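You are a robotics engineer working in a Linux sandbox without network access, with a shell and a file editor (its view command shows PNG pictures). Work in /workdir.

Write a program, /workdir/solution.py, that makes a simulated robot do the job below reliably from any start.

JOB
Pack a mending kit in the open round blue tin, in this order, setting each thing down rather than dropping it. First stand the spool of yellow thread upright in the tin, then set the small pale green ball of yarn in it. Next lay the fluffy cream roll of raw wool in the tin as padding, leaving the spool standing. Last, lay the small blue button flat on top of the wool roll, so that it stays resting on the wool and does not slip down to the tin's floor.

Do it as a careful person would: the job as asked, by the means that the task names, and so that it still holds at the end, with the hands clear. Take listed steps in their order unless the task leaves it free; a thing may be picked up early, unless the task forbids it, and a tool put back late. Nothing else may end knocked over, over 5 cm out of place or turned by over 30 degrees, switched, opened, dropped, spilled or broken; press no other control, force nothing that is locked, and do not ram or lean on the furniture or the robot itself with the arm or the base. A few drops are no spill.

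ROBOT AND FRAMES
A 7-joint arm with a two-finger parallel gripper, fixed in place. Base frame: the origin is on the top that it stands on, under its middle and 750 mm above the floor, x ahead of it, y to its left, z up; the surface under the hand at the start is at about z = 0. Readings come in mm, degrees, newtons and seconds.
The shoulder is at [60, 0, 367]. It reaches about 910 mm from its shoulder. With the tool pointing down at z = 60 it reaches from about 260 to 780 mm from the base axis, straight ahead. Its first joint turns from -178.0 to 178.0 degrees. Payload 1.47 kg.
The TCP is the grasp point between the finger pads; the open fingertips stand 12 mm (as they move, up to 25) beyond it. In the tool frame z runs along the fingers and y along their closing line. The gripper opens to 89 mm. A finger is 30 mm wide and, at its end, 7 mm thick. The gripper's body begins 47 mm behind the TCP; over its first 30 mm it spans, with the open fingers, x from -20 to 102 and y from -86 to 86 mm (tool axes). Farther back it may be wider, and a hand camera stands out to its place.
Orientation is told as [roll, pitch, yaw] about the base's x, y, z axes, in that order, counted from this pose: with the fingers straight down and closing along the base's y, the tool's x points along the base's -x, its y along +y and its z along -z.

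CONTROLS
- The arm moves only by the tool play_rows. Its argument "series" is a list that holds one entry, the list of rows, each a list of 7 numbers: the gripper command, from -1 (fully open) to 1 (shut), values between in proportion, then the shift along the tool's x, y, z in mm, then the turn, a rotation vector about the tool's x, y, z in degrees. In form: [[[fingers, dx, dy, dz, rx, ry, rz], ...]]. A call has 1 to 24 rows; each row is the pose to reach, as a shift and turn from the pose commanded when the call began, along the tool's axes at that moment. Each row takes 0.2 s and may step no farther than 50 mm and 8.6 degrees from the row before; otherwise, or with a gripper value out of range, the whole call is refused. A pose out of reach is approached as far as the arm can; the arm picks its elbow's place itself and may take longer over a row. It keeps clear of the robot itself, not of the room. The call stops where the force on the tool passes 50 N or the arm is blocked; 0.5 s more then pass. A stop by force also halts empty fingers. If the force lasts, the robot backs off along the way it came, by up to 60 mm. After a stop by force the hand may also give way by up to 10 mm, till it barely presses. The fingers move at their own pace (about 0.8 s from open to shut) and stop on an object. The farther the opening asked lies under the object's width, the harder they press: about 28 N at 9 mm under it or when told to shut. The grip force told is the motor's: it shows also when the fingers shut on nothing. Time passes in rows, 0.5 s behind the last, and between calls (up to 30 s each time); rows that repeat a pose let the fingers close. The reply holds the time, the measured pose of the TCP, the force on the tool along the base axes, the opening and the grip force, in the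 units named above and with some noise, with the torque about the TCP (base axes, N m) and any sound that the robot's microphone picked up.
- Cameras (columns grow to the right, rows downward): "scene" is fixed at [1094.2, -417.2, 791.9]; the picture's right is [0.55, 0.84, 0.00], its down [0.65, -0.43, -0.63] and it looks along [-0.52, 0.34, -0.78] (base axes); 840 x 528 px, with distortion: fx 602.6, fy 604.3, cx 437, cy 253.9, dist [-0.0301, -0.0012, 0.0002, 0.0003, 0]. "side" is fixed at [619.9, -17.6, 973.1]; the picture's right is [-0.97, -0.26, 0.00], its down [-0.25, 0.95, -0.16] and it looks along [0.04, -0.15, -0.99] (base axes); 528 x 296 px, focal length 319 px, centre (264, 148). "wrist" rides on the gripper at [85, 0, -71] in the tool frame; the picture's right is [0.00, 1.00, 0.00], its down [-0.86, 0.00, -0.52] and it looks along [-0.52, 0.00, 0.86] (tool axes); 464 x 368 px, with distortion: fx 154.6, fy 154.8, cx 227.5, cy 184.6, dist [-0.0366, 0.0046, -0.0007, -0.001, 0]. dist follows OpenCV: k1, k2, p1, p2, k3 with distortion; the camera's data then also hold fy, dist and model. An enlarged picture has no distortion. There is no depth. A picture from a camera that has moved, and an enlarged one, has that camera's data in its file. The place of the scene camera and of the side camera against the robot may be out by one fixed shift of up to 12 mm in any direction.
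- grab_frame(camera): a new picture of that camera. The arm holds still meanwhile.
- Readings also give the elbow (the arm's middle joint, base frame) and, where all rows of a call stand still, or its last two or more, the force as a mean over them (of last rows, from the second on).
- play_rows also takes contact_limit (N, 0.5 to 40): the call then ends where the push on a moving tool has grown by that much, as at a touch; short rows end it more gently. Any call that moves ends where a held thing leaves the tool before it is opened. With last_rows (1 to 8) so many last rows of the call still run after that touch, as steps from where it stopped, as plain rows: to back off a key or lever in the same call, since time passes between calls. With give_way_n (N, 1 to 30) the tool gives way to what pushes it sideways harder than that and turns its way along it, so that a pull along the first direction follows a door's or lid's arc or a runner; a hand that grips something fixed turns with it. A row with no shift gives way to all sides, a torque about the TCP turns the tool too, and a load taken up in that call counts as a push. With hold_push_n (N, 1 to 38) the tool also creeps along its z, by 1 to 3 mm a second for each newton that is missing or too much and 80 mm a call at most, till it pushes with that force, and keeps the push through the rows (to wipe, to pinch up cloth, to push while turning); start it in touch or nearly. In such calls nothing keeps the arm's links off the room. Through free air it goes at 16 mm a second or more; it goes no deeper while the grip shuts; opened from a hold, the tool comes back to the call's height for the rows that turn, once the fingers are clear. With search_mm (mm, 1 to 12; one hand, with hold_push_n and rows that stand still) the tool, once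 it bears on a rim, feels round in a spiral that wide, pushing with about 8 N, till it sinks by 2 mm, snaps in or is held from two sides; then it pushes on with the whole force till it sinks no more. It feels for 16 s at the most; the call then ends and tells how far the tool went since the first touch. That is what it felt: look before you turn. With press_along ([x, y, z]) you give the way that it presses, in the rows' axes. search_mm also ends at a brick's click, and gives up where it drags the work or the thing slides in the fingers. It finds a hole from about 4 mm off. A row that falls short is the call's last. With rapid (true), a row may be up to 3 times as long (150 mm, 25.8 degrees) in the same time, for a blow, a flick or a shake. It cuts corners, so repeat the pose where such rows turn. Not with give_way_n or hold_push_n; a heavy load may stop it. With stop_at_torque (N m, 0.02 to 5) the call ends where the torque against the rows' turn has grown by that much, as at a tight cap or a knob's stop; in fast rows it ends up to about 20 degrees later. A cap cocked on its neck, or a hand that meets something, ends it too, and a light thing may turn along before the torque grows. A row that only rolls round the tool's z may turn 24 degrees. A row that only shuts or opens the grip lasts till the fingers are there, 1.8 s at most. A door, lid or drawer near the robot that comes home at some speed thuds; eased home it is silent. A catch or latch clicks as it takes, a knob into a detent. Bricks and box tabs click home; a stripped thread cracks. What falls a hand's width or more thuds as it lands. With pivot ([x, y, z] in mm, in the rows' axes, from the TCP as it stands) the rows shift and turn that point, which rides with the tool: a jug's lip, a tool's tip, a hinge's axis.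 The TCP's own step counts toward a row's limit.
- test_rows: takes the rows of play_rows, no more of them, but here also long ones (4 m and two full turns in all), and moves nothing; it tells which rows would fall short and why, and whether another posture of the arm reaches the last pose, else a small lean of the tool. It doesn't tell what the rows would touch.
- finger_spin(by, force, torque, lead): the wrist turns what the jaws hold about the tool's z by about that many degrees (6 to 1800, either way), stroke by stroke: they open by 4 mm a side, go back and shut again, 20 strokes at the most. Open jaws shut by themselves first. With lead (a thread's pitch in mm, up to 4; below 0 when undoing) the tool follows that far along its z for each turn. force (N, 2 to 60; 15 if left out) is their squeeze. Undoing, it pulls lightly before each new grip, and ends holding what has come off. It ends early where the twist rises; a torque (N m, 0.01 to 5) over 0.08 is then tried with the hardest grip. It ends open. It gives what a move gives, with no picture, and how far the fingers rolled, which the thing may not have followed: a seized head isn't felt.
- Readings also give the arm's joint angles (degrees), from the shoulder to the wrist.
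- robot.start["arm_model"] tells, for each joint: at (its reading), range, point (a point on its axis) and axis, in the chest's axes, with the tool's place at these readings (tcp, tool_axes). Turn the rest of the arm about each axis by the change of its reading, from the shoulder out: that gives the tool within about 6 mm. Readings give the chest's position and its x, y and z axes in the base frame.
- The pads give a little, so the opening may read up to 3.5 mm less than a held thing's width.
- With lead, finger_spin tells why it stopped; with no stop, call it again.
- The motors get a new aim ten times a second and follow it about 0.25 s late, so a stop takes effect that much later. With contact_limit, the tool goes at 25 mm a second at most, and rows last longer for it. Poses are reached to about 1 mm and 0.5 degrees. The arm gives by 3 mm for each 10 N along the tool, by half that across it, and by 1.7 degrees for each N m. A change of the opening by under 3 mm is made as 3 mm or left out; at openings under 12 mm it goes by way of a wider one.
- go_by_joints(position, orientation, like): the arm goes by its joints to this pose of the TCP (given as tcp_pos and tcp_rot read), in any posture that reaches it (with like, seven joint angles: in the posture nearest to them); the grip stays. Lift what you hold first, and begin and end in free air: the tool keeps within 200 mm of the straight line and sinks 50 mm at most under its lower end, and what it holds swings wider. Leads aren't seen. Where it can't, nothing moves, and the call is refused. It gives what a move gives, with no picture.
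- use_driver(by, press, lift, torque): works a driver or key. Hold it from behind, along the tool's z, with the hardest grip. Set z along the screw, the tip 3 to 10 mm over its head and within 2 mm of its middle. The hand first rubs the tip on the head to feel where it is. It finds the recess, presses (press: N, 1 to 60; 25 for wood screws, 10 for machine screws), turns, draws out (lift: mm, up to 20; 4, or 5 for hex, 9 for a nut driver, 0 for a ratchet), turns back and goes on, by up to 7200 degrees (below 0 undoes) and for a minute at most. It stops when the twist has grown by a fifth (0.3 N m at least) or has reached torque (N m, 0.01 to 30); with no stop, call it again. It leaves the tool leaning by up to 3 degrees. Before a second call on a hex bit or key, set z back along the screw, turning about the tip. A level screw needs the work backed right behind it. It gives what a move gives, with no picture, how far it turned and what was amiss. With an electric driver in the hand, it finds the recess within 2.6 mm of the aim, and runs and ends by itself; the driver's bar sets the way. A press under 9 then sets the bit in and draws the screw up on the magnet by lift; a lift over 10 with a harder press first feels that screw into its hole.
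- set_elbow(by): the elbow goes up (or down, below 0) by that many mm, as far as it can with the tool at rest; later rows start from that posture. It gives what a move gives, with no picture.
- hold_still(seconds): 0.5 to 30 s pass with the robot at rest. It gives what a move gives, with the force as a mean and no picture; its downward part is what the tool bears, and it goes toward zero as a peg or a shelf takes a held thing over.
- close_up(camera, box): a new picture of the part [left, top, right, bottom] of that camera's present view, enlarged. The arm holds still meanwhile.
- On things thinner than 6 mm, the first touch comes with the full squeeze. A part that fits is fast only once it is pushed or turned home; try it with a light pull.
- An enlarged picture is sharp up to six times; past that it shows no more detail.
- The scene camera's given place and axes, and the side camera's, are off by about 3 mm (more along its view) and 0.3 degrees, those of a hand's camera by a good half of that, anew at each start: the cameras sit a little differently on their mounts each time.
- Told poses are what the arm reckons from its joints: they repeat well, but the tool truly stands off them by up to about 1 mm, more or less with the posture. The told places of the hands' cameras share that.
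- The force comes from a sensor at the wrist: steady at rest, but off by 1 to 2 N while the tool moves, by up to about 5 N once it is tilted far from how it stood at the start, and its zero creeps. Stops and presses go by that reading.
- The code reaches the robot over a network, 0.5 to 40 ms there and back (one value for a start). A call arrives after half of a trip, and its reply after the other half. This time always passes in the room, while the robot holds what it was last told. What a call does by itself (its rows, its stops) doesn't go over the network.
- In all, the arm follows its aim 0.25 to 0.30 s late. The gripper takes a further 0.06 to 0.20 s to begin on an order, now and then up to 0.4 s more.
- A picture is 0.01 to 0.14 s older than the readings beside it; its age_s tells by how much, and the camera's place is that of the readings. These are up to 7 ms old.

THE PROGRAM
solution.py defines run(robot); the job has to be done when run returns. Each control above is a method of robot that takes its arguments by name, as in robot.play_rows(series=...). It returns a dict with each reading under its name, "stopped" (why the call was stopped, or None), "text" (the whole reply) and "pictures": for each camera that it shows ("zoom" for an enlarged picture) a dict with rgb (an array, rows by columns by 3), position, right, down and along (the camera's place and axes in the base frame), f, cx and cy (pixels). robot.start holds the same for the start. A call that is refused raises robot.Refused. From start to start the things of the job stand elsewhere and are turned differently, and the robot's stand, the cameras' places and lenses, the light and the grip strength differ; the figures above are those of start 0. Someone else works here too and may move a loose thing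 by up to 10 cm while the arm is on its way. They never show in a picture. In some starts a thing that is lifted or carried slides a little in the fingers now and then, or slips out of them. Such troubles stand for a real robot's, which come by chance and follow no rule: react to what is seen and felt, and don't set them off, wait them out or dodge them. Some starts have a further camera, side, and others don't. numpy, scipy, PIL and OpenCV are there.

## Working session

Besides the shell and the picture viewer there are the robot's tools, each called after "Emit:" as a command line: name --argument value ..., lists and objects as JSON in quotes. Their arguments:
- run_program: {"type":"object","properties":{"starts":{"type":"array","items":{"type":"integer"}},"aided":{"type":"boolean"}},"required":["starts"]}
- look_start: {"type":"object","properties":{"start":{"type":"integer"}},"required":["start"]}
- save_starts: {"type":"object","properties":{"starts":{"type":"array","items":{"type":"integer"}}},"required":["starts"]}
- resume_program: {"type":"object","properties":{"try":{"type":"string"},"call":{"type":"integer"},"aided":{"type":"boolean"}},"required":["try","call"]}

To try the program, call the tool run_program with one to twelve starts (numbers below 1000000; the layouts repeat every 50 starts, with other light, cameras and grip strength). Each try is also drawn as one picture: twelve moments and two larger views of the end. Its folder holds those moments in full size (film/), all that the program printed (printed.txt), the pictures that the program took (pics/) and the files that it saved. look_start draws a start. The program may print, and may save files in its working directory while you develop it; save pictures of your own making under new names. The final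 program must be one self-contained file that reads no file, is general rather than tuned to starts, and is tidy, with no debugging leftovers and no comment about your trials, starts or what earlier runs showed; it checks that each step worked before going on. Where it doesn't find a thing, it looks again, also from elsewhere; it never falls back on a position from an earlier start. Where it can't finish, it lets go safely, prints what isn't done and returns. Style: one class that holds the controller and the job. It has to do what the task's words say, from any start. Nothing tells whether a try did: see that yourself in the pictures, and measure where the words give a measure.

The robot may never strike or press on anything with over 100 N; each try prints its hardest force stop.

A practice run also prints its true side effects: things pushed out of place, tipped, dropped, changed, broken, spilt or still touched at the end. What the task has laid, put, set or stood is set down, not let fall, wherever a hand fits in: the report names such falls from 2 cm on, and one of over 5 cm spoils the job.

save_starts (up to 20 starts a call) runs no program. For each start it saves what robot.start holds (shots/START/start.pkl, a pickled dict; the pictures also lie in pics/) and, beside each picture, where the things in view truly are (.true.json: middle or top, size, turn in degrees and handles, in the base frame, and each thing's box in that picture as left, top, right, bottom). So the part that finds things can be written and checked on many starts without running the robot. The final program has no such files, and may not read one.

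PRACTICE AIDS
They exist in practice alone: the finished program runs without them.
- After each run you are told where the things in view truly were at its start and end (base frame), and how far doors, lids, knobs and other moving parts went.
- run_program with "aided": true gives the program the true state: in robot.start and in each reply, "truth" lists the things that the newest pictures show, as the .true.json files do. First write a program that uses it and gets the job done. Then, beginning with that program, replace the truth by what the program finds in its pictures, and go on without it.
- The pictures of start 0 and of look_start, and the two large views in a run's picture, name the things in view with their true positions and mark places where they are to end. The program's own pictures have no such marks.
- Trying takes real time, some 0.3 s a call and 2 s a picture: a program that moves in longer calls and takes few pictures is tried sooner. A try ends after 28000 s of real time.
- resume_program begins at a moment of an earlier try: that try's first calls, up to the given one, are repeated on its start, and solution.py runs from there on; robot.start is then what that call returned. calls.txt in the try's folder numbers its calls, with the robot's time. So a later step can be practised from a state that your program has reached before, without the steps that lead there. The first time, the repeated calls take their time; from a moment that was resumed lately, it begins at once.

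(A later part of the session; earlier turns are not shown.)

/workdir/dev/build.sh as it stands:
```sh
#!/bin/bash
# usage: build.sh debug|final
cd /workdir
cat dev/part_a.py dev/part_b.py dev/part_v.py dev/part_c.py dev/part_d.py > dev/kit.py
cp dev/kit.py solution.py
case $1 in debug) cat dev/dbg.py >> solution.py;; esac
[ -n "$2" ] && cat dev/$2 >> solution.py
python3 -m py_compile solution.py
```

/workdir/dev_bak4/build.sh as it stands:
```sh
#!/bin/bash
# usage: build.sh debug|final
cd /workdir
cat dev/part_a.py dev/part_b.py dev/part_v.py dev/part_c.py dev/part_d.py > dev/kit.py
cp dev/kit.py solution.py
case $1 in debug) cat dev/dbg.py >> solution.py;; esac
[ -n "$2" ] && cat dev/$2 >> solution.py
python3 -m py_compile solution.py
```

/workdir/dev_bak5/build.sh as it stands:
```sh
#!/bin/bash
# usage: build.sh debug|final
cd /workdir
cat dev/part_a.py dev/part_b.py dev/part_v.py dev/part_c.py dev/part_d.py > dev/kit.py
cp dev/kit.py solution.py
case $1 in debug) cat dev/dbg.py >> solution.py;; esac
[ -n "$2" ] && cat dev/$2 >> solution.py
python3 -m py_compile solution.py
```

```bash
cd /workdir; cat dev/kit.py | sed -n 471,930p
```

```text
    @staticmethod
    def summit(before, middle, after):
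        """Where the parabola through three values is highest, in steps from the middle one."""
        return np.clip((after - before) / (2 * (2 * middle - before - after) + 1e-9), -0.5, 0.5)

    def peaks(self, scores, count, spacing):
        """The best few peaks of a map, as their pixel and their place (x, y) from its middle."""
        scores = scores.copy()
        for _ in range(count):
            row, column = np.add(np.unravel_index(scores[1:-1, 1:-1].argmax(), np.subtract(scores.shape, 2)), 1)
            around = scores[row - 1:row + 2, column - 1:column + 2]
            place = np.array([column + self.summit(*around[1]), row + self.summit(*around[:, 1]), 0])
            yield (row, column), place - len(scores) // 2 * LEVEL
            cv2.circle(scores, (int(column), int(row)), spacing, -1, -1)

    def spot_tin(self, picture, near, reach, least=0.6):
        """Where a picture shows at least some share of a rim of the tin's size, or None."""
        step = 2.0 if reach > 200 else 1.0
        logs = np.log(np.float32(picture["rgb"]) + 10)
        logs, in_view = self.from_above(picture, logs, near * LEVEL + TIN_HEIGHT * UP, reach + 110, step)
        slopes = (self.slopes(logs, 0.8) ** 2).sum(axis=2) * in_view
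        fit = self.outline_fit(slopes, 0.05, 2 * TIN_RADIUS / step, 2 * TIN_RADIUS / step, give=0.8, power=2)
        pixel, place = next(self.peaks(fit, 1, 0))
        return near * LEVEL + step * place if fit[pixel] > least else None

    def layers(self, picture, middle, half):
        """The logarithms of red, green and blue, and the roughness, on a level grid of a millimetre."""
        logs = np.float32(np.log(picture["rgb"] + 10.0) - self.tint)
        green = cv2.GaussianBlur(logs[..., 1], (0, 0), 0.7)
        rough = np.abs(green - cv2.GaussianBlur(green, (0, 0), 2))
        layers, in_view = self.from_above(picture, np.dstack([logs, rough]), middle, half)
        return (*np.moveaxis(layers, 2, 0).copy(), in_view)

    @staticmethod
    def ramp(value, poor, good):
        return np.clip((value - poor) / (good - poor), 0, 1)

    def match_spool(self, red, green, blue, rough):
        """A disc with a hole in its middle."""
        slopes = self.slopes(green, 0.7) ** 2 + self.slopes(blue, 0.7) ** 2
        hole = self.mean_in(blue, 20, 20) - self.mean_in(blue, 4, 4)
        return [self.outline_fit(slopes, 0.04, 28, 28, give=0.7, power=2) * self.ramp(hole, -0.1, 0.15)]

    def match_ball(self, red, green, blue, rough):
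        """A pale disc that is greener than anything around it, and drawn out where it is seen from the side."""
        greenness = 2 * green - 1.25 * red - 0.75 * blue
        ring = np.uint8(np.abs(np.abs(self.offsets(0, 0, 0, 31)) - 30) < 1)
        greener = self.mean_in(greenness, 26, 26) - cv2.dilate(self.mean_in(greenness, 10, 10), ring)
        pale = self.mean_in(self.ramp(np.abs(green - blue) + 2 * np.abs(red - green - 0.04), 1.0, 0.7), 36, 36)
        slopes = self.slopes(green + 4 * greenness, 1.3)
        weight = self.ramp(pale, 0.6, 0.94) * self.ramp(greener, -0.08, 0.05)
        return [self.outline_fit(slopes, 0.04, length, 41, yaw, give=1.2) * weight
                for length, yaw in ((41, 0), (47, 0), (47, 45), (47, 90), (47, 135))]

    def match_wool(self, red, green, blue, rough):
        """A pale bar that is brighter, rougher and less red than what lies around it, at each of eighteen turns."""
        fibres = cv2.medianBlur(np.uint8(255 * self.ramp(np.log(rough + 0.01), -4.6, -2.3)), 15) / np.float32(255)
        slopes = self.slopes(np.minimum(green - red, -0.25) + fibres, 1.5)
        brighter = self.mean_in(blue, 30, 30) - self.mean_in(blue, 120, 120)
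        weight = self.ramp(self.mean_in(red - blue, 30, 30), 1.2, 0.5) * self.ramp(brighter, -3, 0.8)
        return [self.outline_fit(slopes, 0.02, 100, 51, yaw, give=2) * weight for yaw in range(0, 180, 10)]

    def match_button(self, red, green, blue, rough):
        """A dark blue disc."""
        outline = self.outline_fit(self.slopes(blue - 1.5 * red, 0.8), 0.08, 22, 22, give=0.8)
        return [outline * self.ramp(self.mean_in(blue - red, 20, 20), -0.3, 0.15)]

    def has_yellow_thread(self, picture, foot):
        """Whether a picture shows yellow on a standing spool's side."""
        front = foot + 11 * self.unit(self.heading(picture["position"] - foot))
        pixels = [self.plane_map(picture, front[2] + z) @ [*front[:2], 1] for z in range(6, 23, 4)]
        colours = [cv2.getRectSubPix(picture["rgb"], (1, 1), pixel[:2] / pixel[2])[0, 0] for pixel in pixels]
        red, green, blue = np.log(np.float32(colours) + 30).T
        return np.count_nonzero(np.minimum(red, green) - blue - 1.5 * np.abs(red - green - 0.15) > 0.5) > 1

    def sightings(self, name, picture, near, reach, least=0.75):
        """The few places within reach of a point at which a picture may show a thing, the likeliest first."""
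        middle = near + OUTLINE_HEIGHT[name] * UP
        *layers, in_view = self.layers(picture, middle, reach + 55)
        fits = np.array(getattr(self, "match_" + name)(*layers))
        scores = fits.max(axis=0) * in_view * (np.abs(self.offsets(0, 0, 0, reach + 55)) <= reach)
        found = []
        for pixel, place in self.peaks(scores, 4, 25):
            if scores[pixel] > least * LIKENESS[name]:
                inside, sight = self.in_tin(near + place), picture["position"] - middle - place
                at = near + place + sight / sight[2] * ((max(near[2], TIN_FLOOR) if inside else 0) - near[2])
                turns = fits[(slice(None), *pixel)]
                best = turns.argmax()
                yaw = 180 / len(turns) * (best + self.summit(*turns.take(best + np.arange(-1, 2), mode="wrap")))
                alike = scores[pixel] > LIKENESS[name] and (name != "spool" or self.has_yellow_thread(picture, at))
                found.append(dict(at=at, yaw=yaw, sure=alike or (inside and name in self.last_seen)))
        return sorted(found, key=lambda thing: not thing["sure"])[:3]

    def spot(self, name, picture, near, reach, **options):
        """The likeliest sighting of a thing, or None."""
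        return next(iter(self.sightings(name, picture, near, reach, **options)), None)

    # ------------------------------------------------------------------ choosing grips and places

    def grip_option(self, name, thing, cost, point, axes, gap, yaw, tilt):
        """A grip at a pose, with its cost and the balls (its load) that cover the thing once it is held."""
        _, width, height = SIZE[name]
        centres = [13 * UP, 30 * UP] if name == "spool" else [height / 2 * UP]
        if name == "wool":
            centres += [centres[0] + s * self.unit(thing["yaw"]) for s in (-29, -15, 15, 29)]
        load = [[*axes.T @ (thing["at"] + c - point), 0, 0, 0, width / 2] for c in centres]
        load = [[x, abs(y), *rest] for x, y, *rest in load]
        roll = self.wrapped(yaw - self.outward(point))
        cost += (tilt / (22 if tilt > 0 else 15)) ** 2 + abs(roll) / 200
        cost += 4 * sum(self.apart(point, failed["point"]) < 15 and np.abs(axes - failed["axes"]).max() < 0.3
                        for failed in self.failed_grips)
        foot = self.tilted(yaw, tilt).T @ (thing["at"] - point) * [1, 0, 1]
        return dict(name=name, cost=cost, point=point, axes=axes, gap=gap, roll=roll, tilt=tilt, foot=foot,
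                    parts=self.hand(gap), load=np.array(load, np.float32))

    def pinch_point(self, spot, axes, gap, above, bite):
        """The TCP at which the pads stop `above` a spot and are centred on it `bite` higher up."""
        sign = 1 if axes[2, 0] >= 0 else -1
        slope = max(abs(axes[2, 0] / axes[2, 2]), 1e-3)
        inset = (min(bite / slope, 30 * np.hypot(1, slope) - bite * slope) - bite * slope) / 2
        corner = axes @ [-15 * sign, 0, self.tip(gap)]
        return spot - corner - sign * inset * self.unit(self.heading(axes[:, 0])) + above * UP

    def wool_grips(self, thing):
        """The ways to take the wool roll across its width."""
        for flip, skew, tilt, sideways, shift, room in itertools.product(
                (0, 180), (0, -10, 10, -20, 20, -30, 30), (0, 8, 16, 24, 30, 36, 42), (0, -8, 8),
                (-14, 0, 8, 16), (20, 12)):
            yaw = thing["yaw"] + flip + skew
            gap = 39 / np.cos(np.radians(skew)) + 32 * np.tan(np.radians(abs(skew))) + room
            axes = self.tilted(yaw, tilt, sideways)
            point = self.pinch_point(thing["at"] + shift * self.unit(yaw - skew), axes, 39, 2 + abs(sideways) / 2, 9)
            # A tilted hand only fits into the tin if little of the roll sticks out ahead of it.
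            cost = ((shift - 0.4 * tilt) / 9) ** 2 + (skew / 14) ** 2 + abs(sideways) / 2 + (20 - room) / 5
            if abs(self.wrapped(yaw - self.outward(thing["at"]))) <= 160:
                yield self.grip_option("wool", thing, cost, point, axes, gap, yaw, tilt)

    def round_grips(self, name, thing):
        """The ways to take a round thing, from any side."""
        at, tilts = thing["at"], [tilt for tilt in TILTS if tilt >= LEAST_TILT[name]]
        for yaw, tilt in itertools.product(self.outward(at) + np.arange(-160, 161, 8), tilts):
            axes = self.tilted(yaw, tilt)
            if name == "button":
                choices = [((34 - gap) ** 2 / 12, self.pinch_point(at, axes, 22, 0, 1.4), gap) for gap in (34, 30, 27)]
            elif name == "ball":
                choices = [((52 - gap) / 4, self.pinch_point(at, axes, 25, 3, 11), gap) for gap in (52, 45)]
            else:
                # The nearer the pads' corners are to the spool's top, the farther the hand reaches.
                bites = ((0, 4, 4), (1, 7, 11), (3, 9, 17), (12, 11, 19.5), (30, 12.5, 22))
                choices = [(cost + (44 - gap) / 4, at + 41 * UP - axes @ [x * np.clip(tilt / 30, -1, 1), 0, z], gap)
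                           for cost, x, z in bites for gap in (44, 38)]
            for cost, point, gap in choices:
                yield self.grip_option(name, thing, cost, point, axes, gap, yaw, tilt)

    def spots(self, name):
        """Where a thing could go, and with which yaw of the hand, each with a cost."""
        if name == "button":
            wool = self.packed["wool"]
            for shift, flip, skew in itertools.product((0, -7, 7, -14, 14), (0, 180), range(-90, 90, 15)):
                spot = wool["at"] + shift * self.unit(wool["yaw"]) + SIZE["wool"][2] * UP
                yield spot, wool["yaw"] + flip + skew, abs(shift) / 3 + abs(skew) / 15
            return
        out = self.outward(self.tin)
        best = self.beside(self.tin, out, *BEST_SPOT[name])
        for x, y in itertools.product(range(-144, 145, 12), repeat=2):
            spot = best + [x, y, TIN_FLOOR]
            if self.apart(spot, self.tin) < TIN_RADIUS - 25:
                # The wool needs a lane through the middle, which the spool and the ball have to leave free.
                in_lane = min(max(0, 57 - self.apart(spot, self.tin)) ** 2 / 40, 12)
                for roll in range(-150, 151, 15):
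                    crosswise = 4 * abs(np.sin(np.radians(roll)))
                    yield spot, out + roll, np.hypot(x, y) / 8 + (crosswise if name == "wool" else in_lane)

    def places(self):
        """All the ways to set the held thing down at the tilt at which it was taken."""
        held, shut = self.held, self.state["finger_gap"]
        gap = max(shut, SIZE[held["name"]][1]) + 10
        parts = np.vstack([self.hand(gap), self.hand(shut)[:2], held["load"]])
        for spot, yaw, cost in self.spots(held["name"]):
            roll = self.wrapped(yaw - self.outward(self.tin))
            if abs(roll) <= 160:
                axes = self.tilted(yaw, held["tilt"])
                yield dict(cost=cost + abs(roll - held["roll"]) / 200, point=spot - axes @ held["foot"], axes=axes,
                           gap=gap, parts=parts, load=held["load"], spot=spot, yaw=yaw)

    # ------------------------------------------------------------------ looking for things

    def look_at(self, point, yaw, back, height):
        """A wide picture of a point from some way behind it."""
        self.look_down(self.beside(point, yaw, -back, 0) + height * UP, yaw)
        return self.wide_photo()

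    def find_tin(self):
        """Find the tin where the fixed cameras show it, or else by looking all around."""
        around = [SHOULDER + 560 * self.unit(angle) for angle in (0, -35, -70, 35, 70)]
        leads = [self.spot_tin(picture, around[0], 450) for camera, picture in self.robot.start["pictures"].items()
                 if camera != "wrist"]
        for lead in [lead for lead in leads if lead is not None] + around:
            self.overview = self.look_at(lead, self.facing(lead), 150, SEARCH_HEIGHT)
            tin = self.spot_tin(self.overview, lead, 260)
            if tin is not None:
                return tin
        raise RuntimeError("the tin was not found")

    def true_up_colours(self):
        """Measure the tint of the light and the camera on the tin's grey inside."""
        colour = np.median(self.layers(self.overview, self.tin + TIN_HEIGHT * UP, 60)[:3], axis=(1, 2))
        self.tint = colour - colour[1] - TIN_COLOUR

    def true_up_camera(self):
        """Measure the tin from two opposite sides; half of the difference is the camera's own error."""
        places = []
        for turn in (80, -100):
            picture = self.look_at(self.tin, self.outward(self.tin) + turn, 120, VIEW_HEIGHT + 20)
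            places.append(self.spot_tin(picture, self.tin, 20))
        if all(place is not None for place in places) and self.apart(*places) < 20:
            self.lens_error = np.array([picture["right"], picture["down"]]) @ (places[1] - places[0]) / 2
            self.tin = np.mean(places, axis=0)

    def sees_past_tin(self, lens, point):
        """Whether the tin's wall leaves the sight of a point on the table, or on the tin's floor, free."""
        sight = np.linspace(point, point + (lens - point) * TIN_HEIGHT / lens[2], 10)
        return np.abs(self.apart(sight, self.tin) - TIN_RADIUS).min() > 16

    def study(self, name, guess, recentre=True):
        """Look closely at where a thing should be; if it is near there, map what stands around it."""
        yaw = self.facing(guess)
        steps = [(-110, 0), (-70, 70), (-70, -70), (-170, 0), (0, 90), (0, -90)]
        if name != "spool":  # a spool's thread only shows from the side
            steps += [(-40, 0), (0, 0), (20, 0)]
        lenses = [self.beside(guess, yaw, *step) + VIEW_HEIGHT * UP for step in steps]
        for lens in sorted(lenses, key=lambda lens: not self.sees_past_tin(lens, guess))[:4]:
            wide = self.look_at(lens, yaw, 0, VIEW_HEIGHT)
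            for rough in self.sightings(name, wide, guess * LEVEL, 130):
                close = self.photo_of(rough["at"], 85)
                thing = self.spot(name, close, rough["at"], 15)
                if thing and thing["sure"]:
                    if recentre and self.apart(thing["at"], guess) > 40:
                        return self.study(name, thing["at"], False) or self.study(name, guess, False)
                    self.map_clutter(name, thing, wide, close)
                    return thing
        return None

    def leads(self, name):
        """Places to look for a thing: where it was last, and what looks like it in views from all around the tin."""
        if name in self.last_seen:
            yield self.last_seen[name]
        yield from (thing["at"] for thing in self.sightings(name, self.overview, self.tin, 400))
        for step in SEARCH_SPOTS:
            middle = self.beside(self.tin, self.outward(self.tin), *step)
            with contextlib.suppress(RuntimeError):
                picture = self.look_at(middle, self.facing(middle), 150, SEARCH_HEIGHT)
                yield from (thing["at"] for thing in self.sightings(name, picture, middle, 400))

    def find(self, name):
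        """Follow up the leads to a thing until a close look shows it, leaving out views that the arm can't take."""
        tried = []
        for lead in self.leads(name):
            if all(self.apart(lead, place) > 30 for place in tried):
                tried.append(lead)
                with contextlib.suppress(RuntimeError):
                    thing = self.study(name, lead)
                    if thing:
                        return thing
        raise RuntimeError(f"the {name} was not found")

    def in_place(self, name, thing):
        """Whether a thing is as the job wants it, and the spool leaves room for what follows it."""
        if name == "spool" and "ball" not in self.packed and self.apart(thing["at"], self.tin) < 40:
            return False
        if name != "button":
            return self.in_tin(thing["at"])
        wool = self.packed.get("wool")
        return bool(wool) and all(abs((thing["at"] - wool["at"]) @ self.unit(wool["yaw"] + turn)) < most
                                  for turn, most in ((0, 30), (90, 11)))

    def inspect(self):
        """Measure the tin and what is in it, and strike off whatever is not as it should be."""
        tin = self.spot_tin(self.look_at(self.tin, self.facing(self.tin), 130, VIEW_HEIGHT), self.tin, 130)
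        self.tin = self.find_tin() if tin is None else tin
        picture = self.photo_of(self.tin + 20 * UP, 105)
        for name in [name for name in STEPS if name in self.packed]:
            floor = (TIN_FLOOR + (SIZE["wool"][2] if name == "button" else 0)) * UP
            thing = (self.spot(name, picture, self.packed[name]["at"] * LEVEL + floor, 14, least=0.65)
                     or self.spot(name, picture, self.tin + floor, 90))
            if thing and self.in_place(name, thing):
                self.packed[name] = thing
            else:
                self.last_seen[name] = (thing or self.packed[name])["at"]
                del self.packed[name]

    # ------------------------------------------------------------------ the job

    def holding(self):
        """Whether the fingers still stand as wide as the thing that they took."""
        if not self.held:
            return False
        least, most = HELD_GAP[self.held["name"]]
        return least < self.state["finger_gap"] < most

    def approach(self, way):
        """Bring the open fingers down a way in, as far as the camera still sees the thing; False if stopped."""
        self.set_gap(way["gap"])
        if not self.travel(way["corners"][-1], way["axes"]):
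            return False
        self.way = way
        lens = way["axes"] @ LENS
        hover = max(way["point"][2] + 40, SIZE[way["name"]][2] + np.hypot(*lens[:2]) - lens[2])
        return self.follow(hover, step=5, rest=3, contact_limit=4.0)

    def grasp(self, way):
        """Go down the last part of a way, shut the fingers and lift a little; False if nothing is in them."""
        point = way["point"]
        if not self.follow(point[2] + 5, step=3, rest=1, contact_limit=4.0):
            return False
        if way["name"] == "button":
            touch = self.touch_down(point, way["axes"], 4)
            if touch is None or touch > point[2] + 3:
                return False
            point = point * LEVEL + (touch - 0.6) * UP  # the fingertips rest lightly on the table
            self.move(point, way["axes"], rest=2)
        elif not self.move(point, way["axes"], step=1.5, rest=2, contact_limit=4.0):
            return False
        self.fingers(BUTTON_PINCH if way["name"] == "button" else 0)
        self.held = way
        if self.holding():
            self.follow(point[2] + 12, step=4)
        return self.holding()

    def pick(self, name, thing):
        """Take a thing by the best grip there is room for; False if that failed or the thing has been moved."""
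        seen_twice = name in self.last_seen and self.apart(self.last_seen[name], thing["at"]) < 5
        self.last_seen[name] = thing["at"]
        grips = self.wool_grips(thing) if name == "wool" else self.round_grips(name, thing)
        way = self.best_way(grips, self.obstacles())
        if not way and seen_twice:
            raise RuntimeError(f"the {name} is out of reach")
        if not way or way["least"] < -4:
            return False
        arrived = self.approach(way)
        if arrived and not (seen_twice or self.spot(name, self.photo_of(thing["at"], 60), thing["at"], 10)):
            return False
        if not (arrived and self.grasp(way)):
            self.failed_grips.append(way)
        return self.holding()

    def carry(self, way):
        """Carry the held thing over to another way down, as low as there is room; False if it is lost."""
        height = SAFE_HEIGHT
        if self.way:
            parts = np.vstack([self.hand(self.state["finger_gap"]), way["load"]])
            cloud = np.vstack(self.obstacles())
            for level in np.arange(way["point"][2] + 125, SAFE_HEIGHT, 25):
                route = self.route(*((self.on_way(end, level), end["axes"]) for end in (self.way, way)), 15)
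                if all(self.clearance(*pose, parts, cloud) > 15 and self.spare_reach(*pose) > 3 for pose in route):
                    height = level
                    break
            if not self.follow(height):
                return False
            self.way = None
        if not self.move(self.on_way(way, height), way["axes"], step=25, rest=3):
            return False
        self.way = way
        return self.holding()

    def set_down(self, way, early):
        """Lower the held thing until it touches, and let go; False if it does not, or over `early` too high."""
        point = way["point"]
        if not self.follow(point[2] + 45):
            return False
        self.follow(point[2] + 14, step=3, contact_limit=3.0)
        touch = self.touch_down(point, way["axes"], 10)
        if touch is None or touch > point[2] + early or not self.holding():
            return False
        self.held = None
        self.fingers(way["gap"])
        self.follow(touch + 30, step=5)
        return True

    def tin_stays(self):
        """Whether the hand camera shows the tin where it was measured."""
        tin = self.spot_tin(self.photo_of(self.tin + TIN_HEIGHT * UP, 150), self.tin, 110, least=0.3)
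        return tin is not None and self.apart(tin, self.tin) < 10

    def put(self, name):
        """Set the held thing in its place; after a failure, look at the tin again."""
        seen_twice = False
        for _ in range(4):
            if name == "button" and "wool" not in self.packed:
                return
            way = self.best_way(self.places(), self.obstacles(without="wool" if name == "button" else None), keep=15)
            if not way or way["least"] < -3:
                return
            if self.carry(way) and (seen_twice or self.tin_stays()) and self.set_down(way, 16 if seen_twice else 6):
                self.packed[name] = dict(at=way["spot"], yaw=way["yaw"])
            if not self.holding():
                return
            tin = self.tin
            self.inspect()
            seen_twice = self.apart(tin, self.tin) < 5

    def free_hand(self):
        """Set what is still held back where it was taken, or open the fingers if it is gone."""
        if self.holding():
            self.failed_grips.append(self.held)
            self.rise()
            if not (self.carry(self.held) and self.set_down(self.held, 40)) and self.holding():
                raise RuntimeError(f"the {self.held['name']} could not be set down")
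        if self.held:
            self.last_seen[self.held["name"]] = self.pose()[0] * LEVEL
            self.fingers(max(self.held["gap"], self.state["finger_gap"] + 10))
            self.held = None

    def pack(self, name):
        """One try at one step of the job."""
        thing = self.find(name)
        if self.in_place(name, thing):
            self.packed[name] = thing
            return
        picked = self.pick(name, thing)
        if picked:
            self.put(name)
        self.free_hand()
        if picked:
            self.inspect()

    def run(self):
        """Do the steps in their order, going back to any that a look into the tin shows undone."""
        tries = dict.fromkeys(STEPS, 0)
        try:
            self.tin = self.find_tin()
            self.true_up_colours()
            self.true_up_camera()
            while len(self.packed) < len(STEPS):
                name = next(name for name in STEPS if name not in self.packed)
                tries[name] += 1
                if tries[name] > 7:
                    raise RuntimeError(f"too many tries with the {name}")
                self.pack(name)
        except (RuntimeError, self.robot.Refused) as trouble:
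            print("Stopped:", trouble)
            with contextlib.suppress(RuntimeError, self.robot.Refused):
                self.free_hand()
        self.rise()
        for name, step in STEPS.items():
            if name not in self.packed:
                print("Not done:", step)


def run(robot):
    MendingKit(robot).run()
```

```bash
cd /workdir; mkdir -p dev_bak7; cp dev/part_*.py dev/dbg.py dev/build.sh dev_bak7/; dev/build.sh final; cp solution.py dev_bak7/solution.py; awk 'length > 120' solution.py | wc -l; wc -l solution.py; grep -n -i -E "truth|debug|pickle|open\(|imwrite|start [0-9]" solution.py; python3 -m pyflakes solution.py 2>&1 | head
```

```text
0
921 solution.py
python3.13: No module named pyflakes
```

Emit:
run_program --starts '[90,91,92,93,94,95,96,697,98,99,175,176]' --aided false

```text
start 90: the program ran to its end; ended at 373 s after 187 calls; force stops 0; side effects: none; picture: runs/054_start90/film.png
truly, at the start (base frame, mm): thread spool middle [690.0, 472.0, 22.0], turned 113.0 degrees; bobbin tin middle [470.0, 430.0, 43.0], turned 0.0 degrees; small green yarn ball middle [322.0, 649.0, 14.0]; roll of raw wool middle [706.0, 170.0, 11.0], turned -175.0 degrees; button middle [641.0, 305.0, 2.0], turned -165.0 degrees; wide shed stick middle [435.0, 195.0, 4.0], turned 0.0 degrees; waxing sponge middle [520.0, 290.0, 14.0]
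truly, at the end (base frame, mm): thread spool middle [425.0, 467.0, 26.0], turned -132.0 degrees; bobbin tin middle [470.0, 430.0, 43.0], turned 0.0 degrees; small green yarn ball middle [503.0, 399.0, 18.0]; roll of raw wool middle [494.0, 455.0, 15.0], turned -135.0 degrees; button middle [499.0, 460.0, 27.0], turned -101.0 degrees; sanding block middle [370.0, 290.0, 15.0], turned 4.0 degrees; wide shed stick middle [435.0, 195.0, 4.0], turned 0.0 degrees; waxing sponge middle [520.0, 290.0, 14.0]; warp thread middle [128.0, 425.0, 23.0]; warp thread middle [123.0, 426.0, 23.0]; warp thread middle [117.0, 428.0, 23.0]; warp thread middle [113.0, 429.0, 23.0]; warp thread middle [107.0, 430.0, 23.0]; warp thread middle [102.0, 432.0, 23.0]; warp thread middle [96.0, 433.0, 23.0]; white skein middle [368.0, 597.0, 19.0]
truly, parts that move: licker-in roller turns from 0 (shut) to 360 (open) degrees: 0 at the start, 0 to 0 on the way, 0 at the end; drum carder crank turns from 0 (shut) to 360 (open) degrees: 0 at the start, 0 to 0 on the way, 0 at the end

start 91: the program ran to its end; ended at 394 s after 206 calls; force stops 0; side effects: none; picture: runs/054_start91/film.png
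truly, at the start (base frame, mm): thread spool middle [680.0, 489.0, 22.0], turned -105.0 degrees; bobbin tin middle [470.0, 430.0, 43.0], turned 0.0 degrees; small green yarn ball middle [322.0, 649.0, 14.0]; roll of raw wool middle [709.0, 308.0, 11.0], turned -21.0 degrees; button middle [629.0, 199.0, 2.0], turned 79.0 degrees; warp thread middle [128.0, 425.0, 23.0]; warp thread middle [123.0, 426.0, 23.0]; warp thread middle [117.0, 428.0, 23.0]; warp thread middle [113.0, 429.0, 23.0]; warp thread middle [107.0, 430.0, 23.0]; warp thread middle [102.0, 432.0, 23.0]; warp thread middle [96.0, 433.0, 23.0]; warp thread middle [92.0, 434.0, 23.0]; warp thread middle [86.0, 436.0, 23.0]; warp thread middle [81.0, 437.0, 23.0]; warp thread middle [75.0, 435.0, 23.0]
truly, at the end (base frame, mm): thread spool middle [426.0, 467.0, 26.0], turned 42.0 degrees; bobbin tin middle [470.0, 430.0, 43.0], turned 0.0 degrees; small green yarn ball middle [504.0, 395.0, 18.0]; roll of raw wool middle [496.0, 456.0, 15.0], turned 46.0 degrees; button middle [495.0, 454.0, 27.0], turned 108.0 degrees; sanding block middle [370.0, 290.0, 15.0], turned 4.0 degrees; wide shed stick middle [435.0, 195.0, 4.0], turned 0.0 degrees; waxing sponge middle [520.0, 290.0, 14.0]; warp thread middle [128.0, 425.0, 23.0]; warp thread middle [123.0, 426.0, 23.0]; warp thread middle [117.0, 428.0, 23.0]; warp thread middle [113.0, 429.0, 23.0]; warp thread middle [107.0, 430.0, 23.0]; warp thread middle [102.0, 432.0, 23.0]; white skein middle [368.0, 597.0, 19.0]; warp thread middle [96.0, 433.0, 23.0]
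truly, parts that move: licker-in roller turns from 0 (shut) to 360 (open) degrees: 0 at the start, 0 to 0 on the way, 0 at the end; drum carder crank turns from 0 (shut) to 360 (open) degrees: 0 at the start, 0 to 0 on the way, 0 at the end

start 92: the program ran to its end; ended at 403 s after 211 calls; force stops 0; side effects: none; picture: runs/054_start92/film.png
truly, at the start (base frame, mm): thread spool middle [668.0, 485.0, 22.0], turned 40.0 degrees; bobbin tin middle [470.0, 430.0, 43.0], turned 0.0 degrees; small green yarn ball middle [322.0, 649.0, 14.0]; roll of raw wool middle [675.0, 347.0, 11.0], turned -135.0 degrees; button middle [716.0, 269.0, 2.0], turned -140.0 degrees; warp thread middle [128.0, 425.0, 23.0]; warp thread middle [123.0, 426.0, 23.0]; warp thread middle [117.0, 428.0, 23.0]; warp thread middle [113.0, 429.0, 23.0]; warp thread middle [107.0, 430.0, 23.0]; warp thread middle [102.0, 432.0, 23.0]; warp thread middle [96.0, 433.0, 23.0]; warp thread middle [92.0, 434.0, 23.0]; warp thread middle [86.0, 436.0, 23.0]; warp thread middle [81.0, 437.0, 23.0]; warp thread middle [75.0, 435.0, 23.0]
truly, at the end (base frame, mm): thread spool middle [426.0, 467.0, 26.0], turned 146.0 degrees; bobbin tin middle [470.0, 430.0, 43.0], turned 0.0 degrees; small green yarn ball middle [504.0, 394.0, 18.0]; roll of raw wool middle [496.0, 455.0, 15.0], turned -133.0 degrees; button middle [501.0, 459.0, 27.0], turned -117.0 degrees; sanding block middle [370.0, 290.0, 15.0], turned 4.0 degrees; wide shed stick middle [435.0, 195.0, 4.0], turned 0.0 degrees; waxing sponge middle [520.0, 290.0, 14.0]; warp thread middle [128.0, 425.0, 23.0]; warp thread middle [123.0, 426.0, 23.0]; warp thread middle [117.0, 428.0, 23.0]; warp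 thread middle [113.0, 429.0, 23.0]; warp thread middle [107.0, 430.0, 23.0]; warp thread middle [102.0, 432.0, 23.0]; warp thread middle [96.0, 433.0, 23.0]; white skein middle [368.0, 597.0, 19.0]
truly, parts that move: licker-in roller turns from 0 (shut) to 360 (open) degrees: 0 at the start, 0 to 0 on the way, 0 at the end; drum carder crank turns from 0 (shut) to 360 (open) degrees: 0 at the start, 0 to 0 on the way, 0 at the end

start 93: the program ran to its end; ended at 347 s after 185 calls; force stops 0; side effects: none; picture: runs/054_start93/film.png
truly, at the start (base frame, mm): thread spool middle [743.0, 463.0, 22.0], turned 44.0 degrees; bobbin tin middle [520.0, 430.0, 43.0], turned 0.0 degrees; small green yarn ball middle [372.0, 649.0, 14.0]; roll of raw wool middle [779.0, 344.0, 11.0], turned -165.0 degrees; button middle [752.0, 270.0, 2.0], turned 155.0 degrees; wide shed stick middle [485.0, 195.0, 4.0], turned 0.0 degrees; sanding block middle [420.0, 290.0, 15.0], turned 4.0 degrees; waxing sponge middle [570.0, 290.0, 14.0]
truly, at the end (base frame, mm): thread spool middle [479.0, 467.0, 26.0], turned 126.0 degrees; bobbin tin middle [520.0, 430.0, 43.0], turned 0.0 degrees; small green yarn ball middle [552.0, 383.0, 18.0]; roll of raw wool middle [546.0, 441.0, 15.0], turned -135.0 degrees; button middle [548.0, 441.0, 27.0], turned 164.0 degrees; sanding block middle [420.0, 290.0, 15.0], turned 4.0 degrees; wide shed stick middle [485.0, 195.0, 4.0], turned 0.0 degrees; waxing sponge middle [570.0, 290.0, 14.0]; warp thread middle [178.0, 425.0, 23.0]; warp thread middle [173.0, 426.0, 23.0]; warp thread middle [167.0, 428.0, 23.0]; warp thread middle [163.0, 429.0, 23.0]; warp thread middle [157.0, 430.0, 23.0];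 warp thread middle [152.0, 432.0, 23.0]; warp thread middle [146.0, 433.0, 23.0]; white skein middle [418.0, 597.0, 19.0]
truly, parts that move: licker-in roller turns from 0 (shut) to 360 (open) degrees: 0 at the start, 0 to 0 on the way, 0 at the end; drum carder crank turns from 0 (shut) to 360 (open) degrees: 0 at the start, 0 to 0 on the way, 0 at the end

start 94: the program ran to its end; ended at 399 s after 196 calls; force stops 0; side effects: none; picture: runs/054_start94/film.png
truly, at the start (base frame, mm): thread spool middle [878.0, -220.0, 22.0], turned 108.0 degrees; bobbin tin middle [672.0, -63.0, 43.0], turned -45.0 degrees; small green yarn ball middle [722.0, 196.0, 14.0]; roll of raw wool middle [756.0, -282.0, 11.0], turned 94.0 degrees; button middle [728.0, -369.0, 2.0], turned 128.0 degrees; wide shed stick middle [481.0, -205.0, 4.0], turned -45.0 degrees; sanding block middle [502.0, -92.0, 15.0], turned -41.0 degrees; waxing sponge middle [608.0, -197.0, 14.0]
truly, at the end (base frame, mm): thread spool middle [662.0, 6.0, 26.0], turned -117.0 degrees; bobbin tin middle [672.0, -63.0, 43.0], turned -45.0 degrees; small green yarn ball middle [657.0, -115.0, 18.0]; roll of raw wool middle [690.0, -62.0, 15.0], turned 167.0 degrees; button middle [697.0, -64.0, 27.0], turned 141.0 degrees; sanding block middle [502.0, -92.0, 15.0], turned -41.0 degrees; wide shed stick middle [481.0, -205.0, 4.0], turned -45.0 degrees; waxing sponge middle [608.0, -197.0, 14.0]; warp thread middle [426.0, 175.0, 23.0]; warp thread middle [424.0, 179.0, 23.0]; warp thread middle [421.0, 184.0, 23.0]; warp thread middle [418.0, 189.0, 23.0]; warp thread middle [415.0, 194.0, 23.0]; warp thread middle [413.0, 198.0, 23.0]; warp thread middle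 [410.0, 203.0, 23.0]; warp thread middle [407.0, 207.0, 23.0]
truly, parts that move: licker-in roller turns from 0 (shut) to 360 (open) degrees: 0 at the start, 0 to 0 on the way, 0 at the end; drum carder crank turns from 0 (shut) to 360 (open) degrees: 0 at the start, 0 to 0 on the way, 0 at the end

start 95: the program ran to its end; ended at 343 s after 181 calls; force stops 0; side effects: none; picture: runs/054_start95/film.png
truly, at the start (base frame, mm): thread spool middle [703.0, 476.0, 22.0], turned 147.0 degrees; bobbin tin middle [470.0, 430.0, 43.0], turned 0.0 degrees; small green yarn ball middle [322.0, 649.0, 14.0]; roll of raw wool middle [661.0, 309.0, 11.0], turned 37.0 degrees; button middle [661.0, 180.0, 2.0], turned -168.0 degrees; waxing sponge middle [520.0, 290.0, 14.0]; sanding block middle [370.0, 290.0, 15.0], turned 4.0 degrees; wide shed stick middle [435.0, 195.0, 4.0], turned 0.0 degrees; thread spool middle [640.0, 435.0, 22.0], turned 0.0 degrees; thread spool middle [640.0, 535.0, 22.0], turned 80.0 degrees; white skein middle [368.0, 597.0, 19.0]; thick straw skein middle [494.0, 633.0, 27.0]
truly, at the end (base frame, mm): thread spool middle [425.0, 467.0, 26.0], turned -89.0 degrees; bobbin tin middle [470.0, 430.0, 43.0], turned 0.0 degrees; small green yarn ball middle [504.0, 386.0, 18.0]; roll of raw wool middle [497.0, 445.0, 15.0], turned 46.0 degrees; button middle [498.0, 445.0, 27.0], turned -130.0 degrees; sanding block middle [370.0, 290.0, 15.0], turned 4.0 degrees; wide shed stick middle [435.0, 195.0, 4.0], turned 0.0 degrees; waxing sponge middle [520.0, 290.0, 14.0]; warp thread middle [128.0, 425.0, 23.0]; warp thread middle [123.0, 426.0, 23.0]; warp thread middle [117.0, 428.0, 23.0]; warp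 thread middle [113.0, 429.0, 23.0]; warp thread middle [107.0, 430.0, 23.0]; warp thread middle [102.0, 432.0, 23.0]; white skein middle [368.0, 597.0, 19.0]; warp thread middle [96.0, 433.0, 23.0]
truly, parts that move: licker-in roller turns from 0 (shut) to 360 (open) degrees: 0 at the start, 0 to 0 on the way, 0 at the end; drum carder crank turns from 0 (shut) to 360 (open) degrees: 0 at the start, 0 to 0 on the way, 0 at the end

start 96: the program ran to its end; ended at 443 s after 233 calls; force stops 0; side effects: none; picture: runs/054_start96/film.png
truly, at the start (base frame, mm): thread spool middle [712.0, 478.0, 22.0], turned -164.0 degrees; bobbin tin middle [470.0, 430.0, 43.0], turned 0.0 degrees; small green yarn ball middle [322.0, 649.0, 14.0]; roll of raw wool middle [659.0, 291.0, 11.0], turned 120.0 degrees; button middle [601.0, 459.0, 2.0], turned -91.0 degrees; wide shed stick middle [435.0, 195.0, 4.0], turned 0.0 degrees; sanding block middle [370.0, 290.0, 15.0], turned 4.0 degrees; waxing sponge middle [520.0, 290.0, 14.0]
truly, at the end (base frame, mm): thread spool middle [424.0, 479.0, 26.0], turned -94.0 degrees; bobbin tin middle [470.0, 430.0, 43.0], turned 0.0 degrees; small green yarn ball middle [503.0, 386.0, 18.0]; roll of raw wool middle [483.0, 444.0, 15.0], turned -134.0 degrees; button middle [484.0, 446.0, 27.0], turned 128.0 degrees; sanding block middle [370.0, 290.0, 15.0], turned 4.0 degrees; wide shed stick middle [435.0, 195.0, 4.0], turned 0.0 degrees; waxing sponge middle [520.0, 290.0, 14.0]; warp thread middle [128.0, 425.0, 23.0]; warp thread middle [123.0, 426.0, 23.0]; warp thread middle [117.0, 428.0, 23.0]; warp thread middle [113.0, 429.0, 23.0]; warp thread middle [107.0, 430.0, 23.0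]; warp thread middle [102.0, 432.0, 23.0]; warp thread middle [96.0, 433.0, 23.0]; white skein middle [368.0, 597.0, 19.0]
truly, parts that move: licker-in roller turns from 0 (shut) to 360 (open) degrees: 0 at the start, 0 to 0 on the way, 0 at the end; drum carder crank turns from 0 (shut) to 360 (open) degrees: 0 at the start, 0 to 0 on the way, 0 at the end

start 697: the program ran to its end; ended at 539 s after 272 calls; force stops 0; side effects: none; picture: runs/054_start697/film.png
truly, at the start (base frame, mm): thread spool middle [429.0, 483.0, 22.0], turned 66.0 degrees; bobbin tin middle [170.0, 430.0, 43.0], turned 0.0 degrees; small green yarn ball middle [22.0, 649.0, 14.0]; roll of raw wool middle [396.0, 168.0, 11.0], turned -112.0 degrees; button middle [317.0, 368.0, 2.0], turned -102.0 degrees; sanding block middle [70.0, 290.0, 15.0], turned 4.0 degrees; waxing sponge middle [220.0, 290.0, 14.0]; wide shed stick middle [135.0, 195.0, 4.0], turned 0.0 degrees; white skein middle [68.0, 597.0, 19.0]; warp thread middle [-172.0, 425.0, 23.0]; warp thread middle [-177.0, 426.0, 23.0]; warp thread middle [-183.0, 428.0, 23.0]; warp thread middle [-187.0, 429.0, 23.0]; warp thread middle [-193.0, 430.0, 23.0]; warp thread middle [-198.0, 432.0, 23.0]; warp thread middle [-204.0, 433.0, 23.0]
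truly, at the end (base frame, mm): thread spool middle [112.0, 441.0, 26.0], turned -111.0 degrees; bobbin tin middle [170.0, 430.0, 43.0], turned 0.0 degrees; small green yarn ball middle [220.0, 408.0, 18.0]; roll of raw wool middle [175.0, 459.0, 15.0], turned -105.0 degrees; button middle [175.0, 461.0, 27.0], turned -43.0 degrees; waxing sponge middle [220.0, 290.0, 14.0]; thread spool middle [340.0, 435.0, 22.0], turned 0.0 degrees; wide shed stick middle [135.0, 195.0, 4.0], turned 0.0 degrees; sanding block middle [70.0, 290.0, 15.0], turned 4.0 degrees; thread spool middle [340.0, 535.0, 22.0], turned 80.0 degrees; licker-in roller middle [578.0, 336.0, 79.0], turned to 0.0 degrees (shut 0.0, open 360.0); drum carder crank middle [583.0, 440.0, 106.0], turned to 0.0 degrees (shut 0.0, open 360.0); thick straw skein middle [194.0, 633.0, 27.0]; grey and orange skein middle [284.0, 649.0, 17.0]; white skein middle [68.0, 597.0, 19.0]; small red skein middle [163.0, 639.0, 8.0]
truly, parts that move: licker-in roller turns from 0 (shut) to 360 (open) degrees: 0 at the start, 0 to 0 on the way, 0 at the end; drum carder crank turns from 0 (shut) to 360 (open) degrees: 0 at the start, 0 to 0 on the way, 0 at the end

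start 98: the program ran to its end; ended at 362 s after 180 calls; force stops 0; side effects: none; picture: runs/054_start98/film.png
truly, at the start (base frame, mm): thread spool middle [693.0, 451.0, 22.0], turned 127.0 degrees; bobbin tin middle [470.0, 430.0, 43.0], turned 0.0 degrees; small green yarn ball middle [322.0, 649.0, 14.0]; roll of raw wool middle [699.0, 170.0, 11.0], turned -160.0 degrees; button middle [711.0, 283.0, 2.0], turned -51.0 degrees; wide shed stick middle [435.0, 195.0, 4.0], turned 0.0 degrees; sanding block middle [370.0, 290.0, 15.0], turned 4.0 degrees; waxing sponge middle [520.0, 290.0, 14.0]
truly, at the end (base frame, mm): thread spool middle [424.0, 468.0, 26.0], turned -148.0 degrees; bobbin tin middle [470.0, 430.0, 43.0], turned 0.0 degrees; small green yarn ball middle [502.0, 396.0, 18.0]; roll of raw wool middle [495.0, 455.0, 15.0], turned -134.0 degrees; button middle [501.0, 461.0, 27.0], turned -61.0 degrees; sanding block middle [370.0, 290.0, 15.0], turned 4.0 degrees; wide shed stick middle [435.0, 195.0, 4.0], turned 0.0 degrees; waxing sponge middle [520.0, 290.0, 14.0]; warp thread middle [128.0, 425.0, 23.0]; warp thread middle [123.0, 426.0, 23.0]; warp thread middle [117.0, 428.0, 23.0]; warp thread middle [113.0, 429.0, 23.0]; warp thread middle [107.0, 430.0, 23.0]; warp thread middle [102.0, 432.0, 23.0]; warp thread middle [96.0, 433.0, 23.0]; white skein middle [368.0, 597.0, 19.0]
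truly, parts that move: licker-in roller turns from 0 (shut) to 360 (open) degrees: 0 at the start, 0 to 0 on the way, 0 at the end; drum carder crank turns from 0 (shut) to 360 (open) degrees: 0 at the start, 0 to 0 on the way, 0 at the end

start 99: the program ran to its end; ended at 448 s after 222 calls; force stops 0; side effects: none; picture: runs/054_start99/film.png
truly, at the start (base frame, mm): thread spool middle [716.0, 451.0, 22.0], turned -108.0 degrees; bobbin tin middle [470.0, 430.0, 43.0], turned 0.0 degrees; small green yarn ball middle [322.0, 649.0, 14.0]; roll of raw wool middle [688.0, 340.0, 11.0], turned 85.0 degrees; button middle [662.0, 263.0, 2.0], turned -156.0 degrees; wide shed stick middle [435.0, 195.0, 4.0], turned 0.0 degrees; waxing sponge middle [520.0, 290.0, 14.0]; sanding block middle [370.0, 290.0, 15.0], turned 4.0 degrees
truly, at the end (base frame, mm): thread spool middle [437.0, 491.0, 26.0], turned -4.0 degrees; bobbin tin middle [470.0, 430.0, 43.0], turned 0.0 degrees; small green yarn ball middle [503.0, 386.0, 18.0]; roll of raw wool middle [486.0, 446.0, 15.0], turned 41.0 degrees; button middle [486.0, 445.0, 27.0], turned -139.0 degrees; sanding block middle [370.0, 290.0, 15.0], turned 4.0 degrees; wide shed stick middle [435.0, 195.0, 4.0], turned 0.0 degrees; waxing sponge middle [520.0, 290.0, 14.0]; warp thread middle [128.0, 425.0, 23.0]; warp thread middle [123.0, 426.0, 23.0]; warp thread middle [117.0, 428.0, 23.0]; warp thread middle [113.0, 429.0, 23.0]; warp thread middle [107.0, 430.0, 23.0]; warp thread middle [102.0, 432.0, 23.0]; warp thread middle [96.0, 433.0, 23.0]; white skein middle [368.0, 597.0, 19.0]
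truly, parts that move: licker-in roller turns from 0 (shut) to 360 (open) degrees: 0 at the start, 0 to 0 on the way, 0 at the end; drum carder crank turns from 0 (shut) to 360 (open) degrees: 0 at the start, 0 to 0 on the way, 0 at the end

start 175: the program ran to its end; ended at 365 s after 187 calls; force stops 0; side effects: none; picture: runs/054_start175/film.png
truly, at the start (base frame, mm): thread spool middle [746.0, 479.0, 22.0], turned -80.0 degrees; bobbin tin middle [520.0, 430.0, 43.0], turned 0.0 degrees; small green yarn ball middle [372.0, 649.0, 14.0]; roll of raw wool middle [772.0, 217.0, 11.0], turned 144.0 degrees; button middle [694.0, 482.0, 2.0], turned -9.0 degrees; wide shed stick middle [485.0, 195.0, 4.0], turned 0.0 degrees; sanding block middle [420.0, 290.0, 15.0], turned 4.0 degrees; waxing sponge middle [570.0, 290.0, 14.0]
truly, at the end (base frame, mm): thread spool middle [477.0, 469.0, 26.0], turned 18.0 degrees; bobbin tin middle [520.0, 430.0, 43.0], turned 0.0 degrees; small green yarn ball middle [551.0, 386.0, 18.0]; roll of raw wool middle [547.0, 444.0, 15.0], turned -152.0 degrees; button middle [553.0, 449.0, 27.0], turned -44.0 degrees; sanding block middle [420.0, 290.0, 15.0], turned 4.0 degrees; wide shed stick middle [485.0, 195.0, 4.0], turned 0.0 degrees; waxing sponge middle [570.0, 290.0, 14.0]; warp thread middle [178.0, 425.0, 23.0]; warp thread middle [173.0, 426.0, 23.0]; warp thread middle [167.0, 428.0, 23.0]; warp thread middle [163.0, 429.0, 23.0]; warp thread middle [157.0, 430.0, 23.0]; warp thread middle [152.0, 432.0, 23.0]; warp thread middle [146.0, 433.0, 23.0]; white skein middle [418.0, 597.0, 19.0]
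truly, parts that move: licker-in roller turns from 0 (shut) to 360 (open) degrees: 0 at the start, 0 to 0 on the way, 0 at the end; drum carder crank turns from 0 (shut) to 360 (open) degrees: 0 at the start, 0 to 0 on the way, 0 at the end

start 176: the program ran to its end; ended at 362 s after 201 calls; force stops 0; side effects: none; picture: runs/054_start176/film.png
truly, at the start (base frame, mm): thread spool middle [668.0, 485.0, 22.0], turned 40.0 degrees; bobbin tin middle [470.0, 430.0, 43.0], turned 0.0 degrees; small green yarn ball middle [322.0, 649.0, 14.0]; roll of raw wool middle [678.0, 212.0, 11.0], turned -11.0 degrees; button middle [648.0, 289.0, 2.0], turned 118.0 degrees; wide shed stick middle [435.0, 195.0, 4.0], turned 0.0 degrees; waxing sponge middle [520.0, 290.0, 14.0]; sanding block middle [370.0, 290.0, 15.0], turned 4.0 degrees
truly, at the end (base frame, mm): thread spool middle [426.0, 465.0, 26.0], turned 146.0 degrees; bobbin tin middle [470.0, 430.0, 43.0], turned 0.0 degrees; small green yarn ball middle [505.0, 386.0, 18.0]; roll of raw wool middle [497.0, 445.0, 15.0], turned 46.0 degrees; button middle [496.0, 444.0, 27.0], turned 101.0 degrees; sanding block middle [370.0, 290.0, 15.0], turned 4.0 degrees; wide shed stick middle [435.0, 195.0, 4.0], turned 0.0 degrees; waxing sponge middle [520.0, 290.0, 14.0]; warp thread middle [128.0, 425.0, 23.0]; warp thread middle [123.0, 426.0, 23.0]; warp thread middle [117.0, 428.0, 23.0]; warp thread middle [113.0, 429.0, 23.0]; warp thread middle [107.0, 430.0, 23.0]; warp thread middle [102.0, 432.0, 23.0]; warp thread middle [96.0, 433.0, 23.0]; white skein middle [368.0, 597.0, 19.0]
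truly, parts that move: licker-in roller turns from 0 (shut) to 360 (open) degrees: 0 at the start, 0 to 0 on the way, 0 at the end; drum carder crank turns from 0 (shut) to 360 (open) degrees: 0 at the start, 0 to 0 on the way, 0 at the end
```

View /workdir/runs/054_start697/film.png

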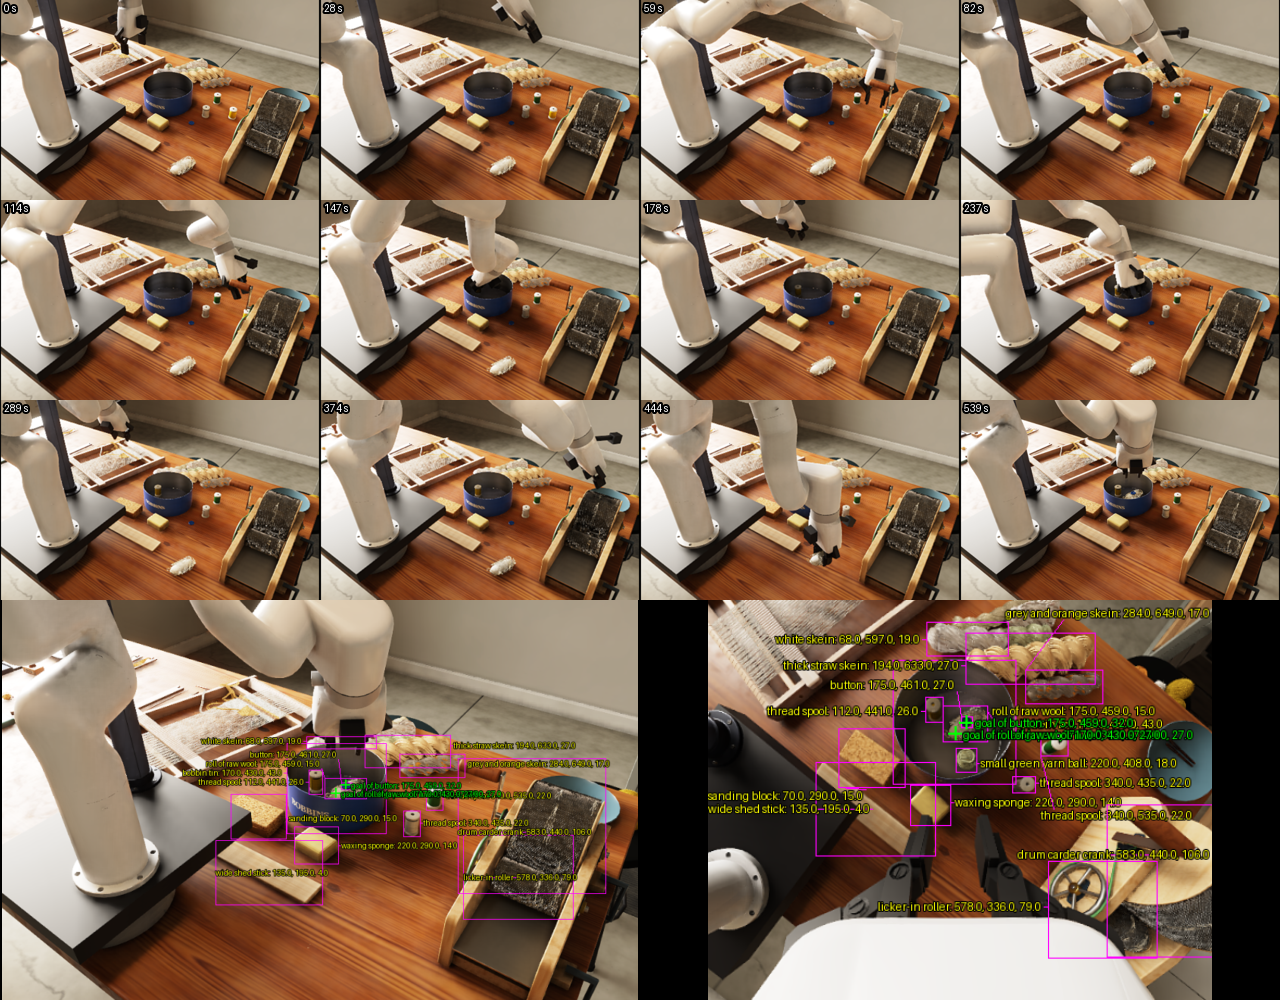

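```bash
cd /workdir; for d in runs/054_*; do echo "$d: $(cat $d/printed.txt | head -5)"; done; ls runs/054_start697 runs/054_start697/film
```

```text
runs/054_start175: 
runs/054_start176: 
runs/054_start697: 
runs/054_start90: 
runs/054_start91: 
runs/054_start92: 
runs/054_start93: 
runs/054_start94: 
runs/054_start95: 
runs/054_start96: 
runs/054_start98: 
runs/054_start99: 
runs/054_start697:
calls.txt
film
film.png
pics
printed.txt
solution.py

runs/054_start697/film:
00_0s.png
01_28s.png
02_59s.png
03_82s.png
04_114s.png
05_147s.png
06_178s.png
07_237s.png
08_289s.png
09_374s.png
10_444s.png
11_539s.png
```

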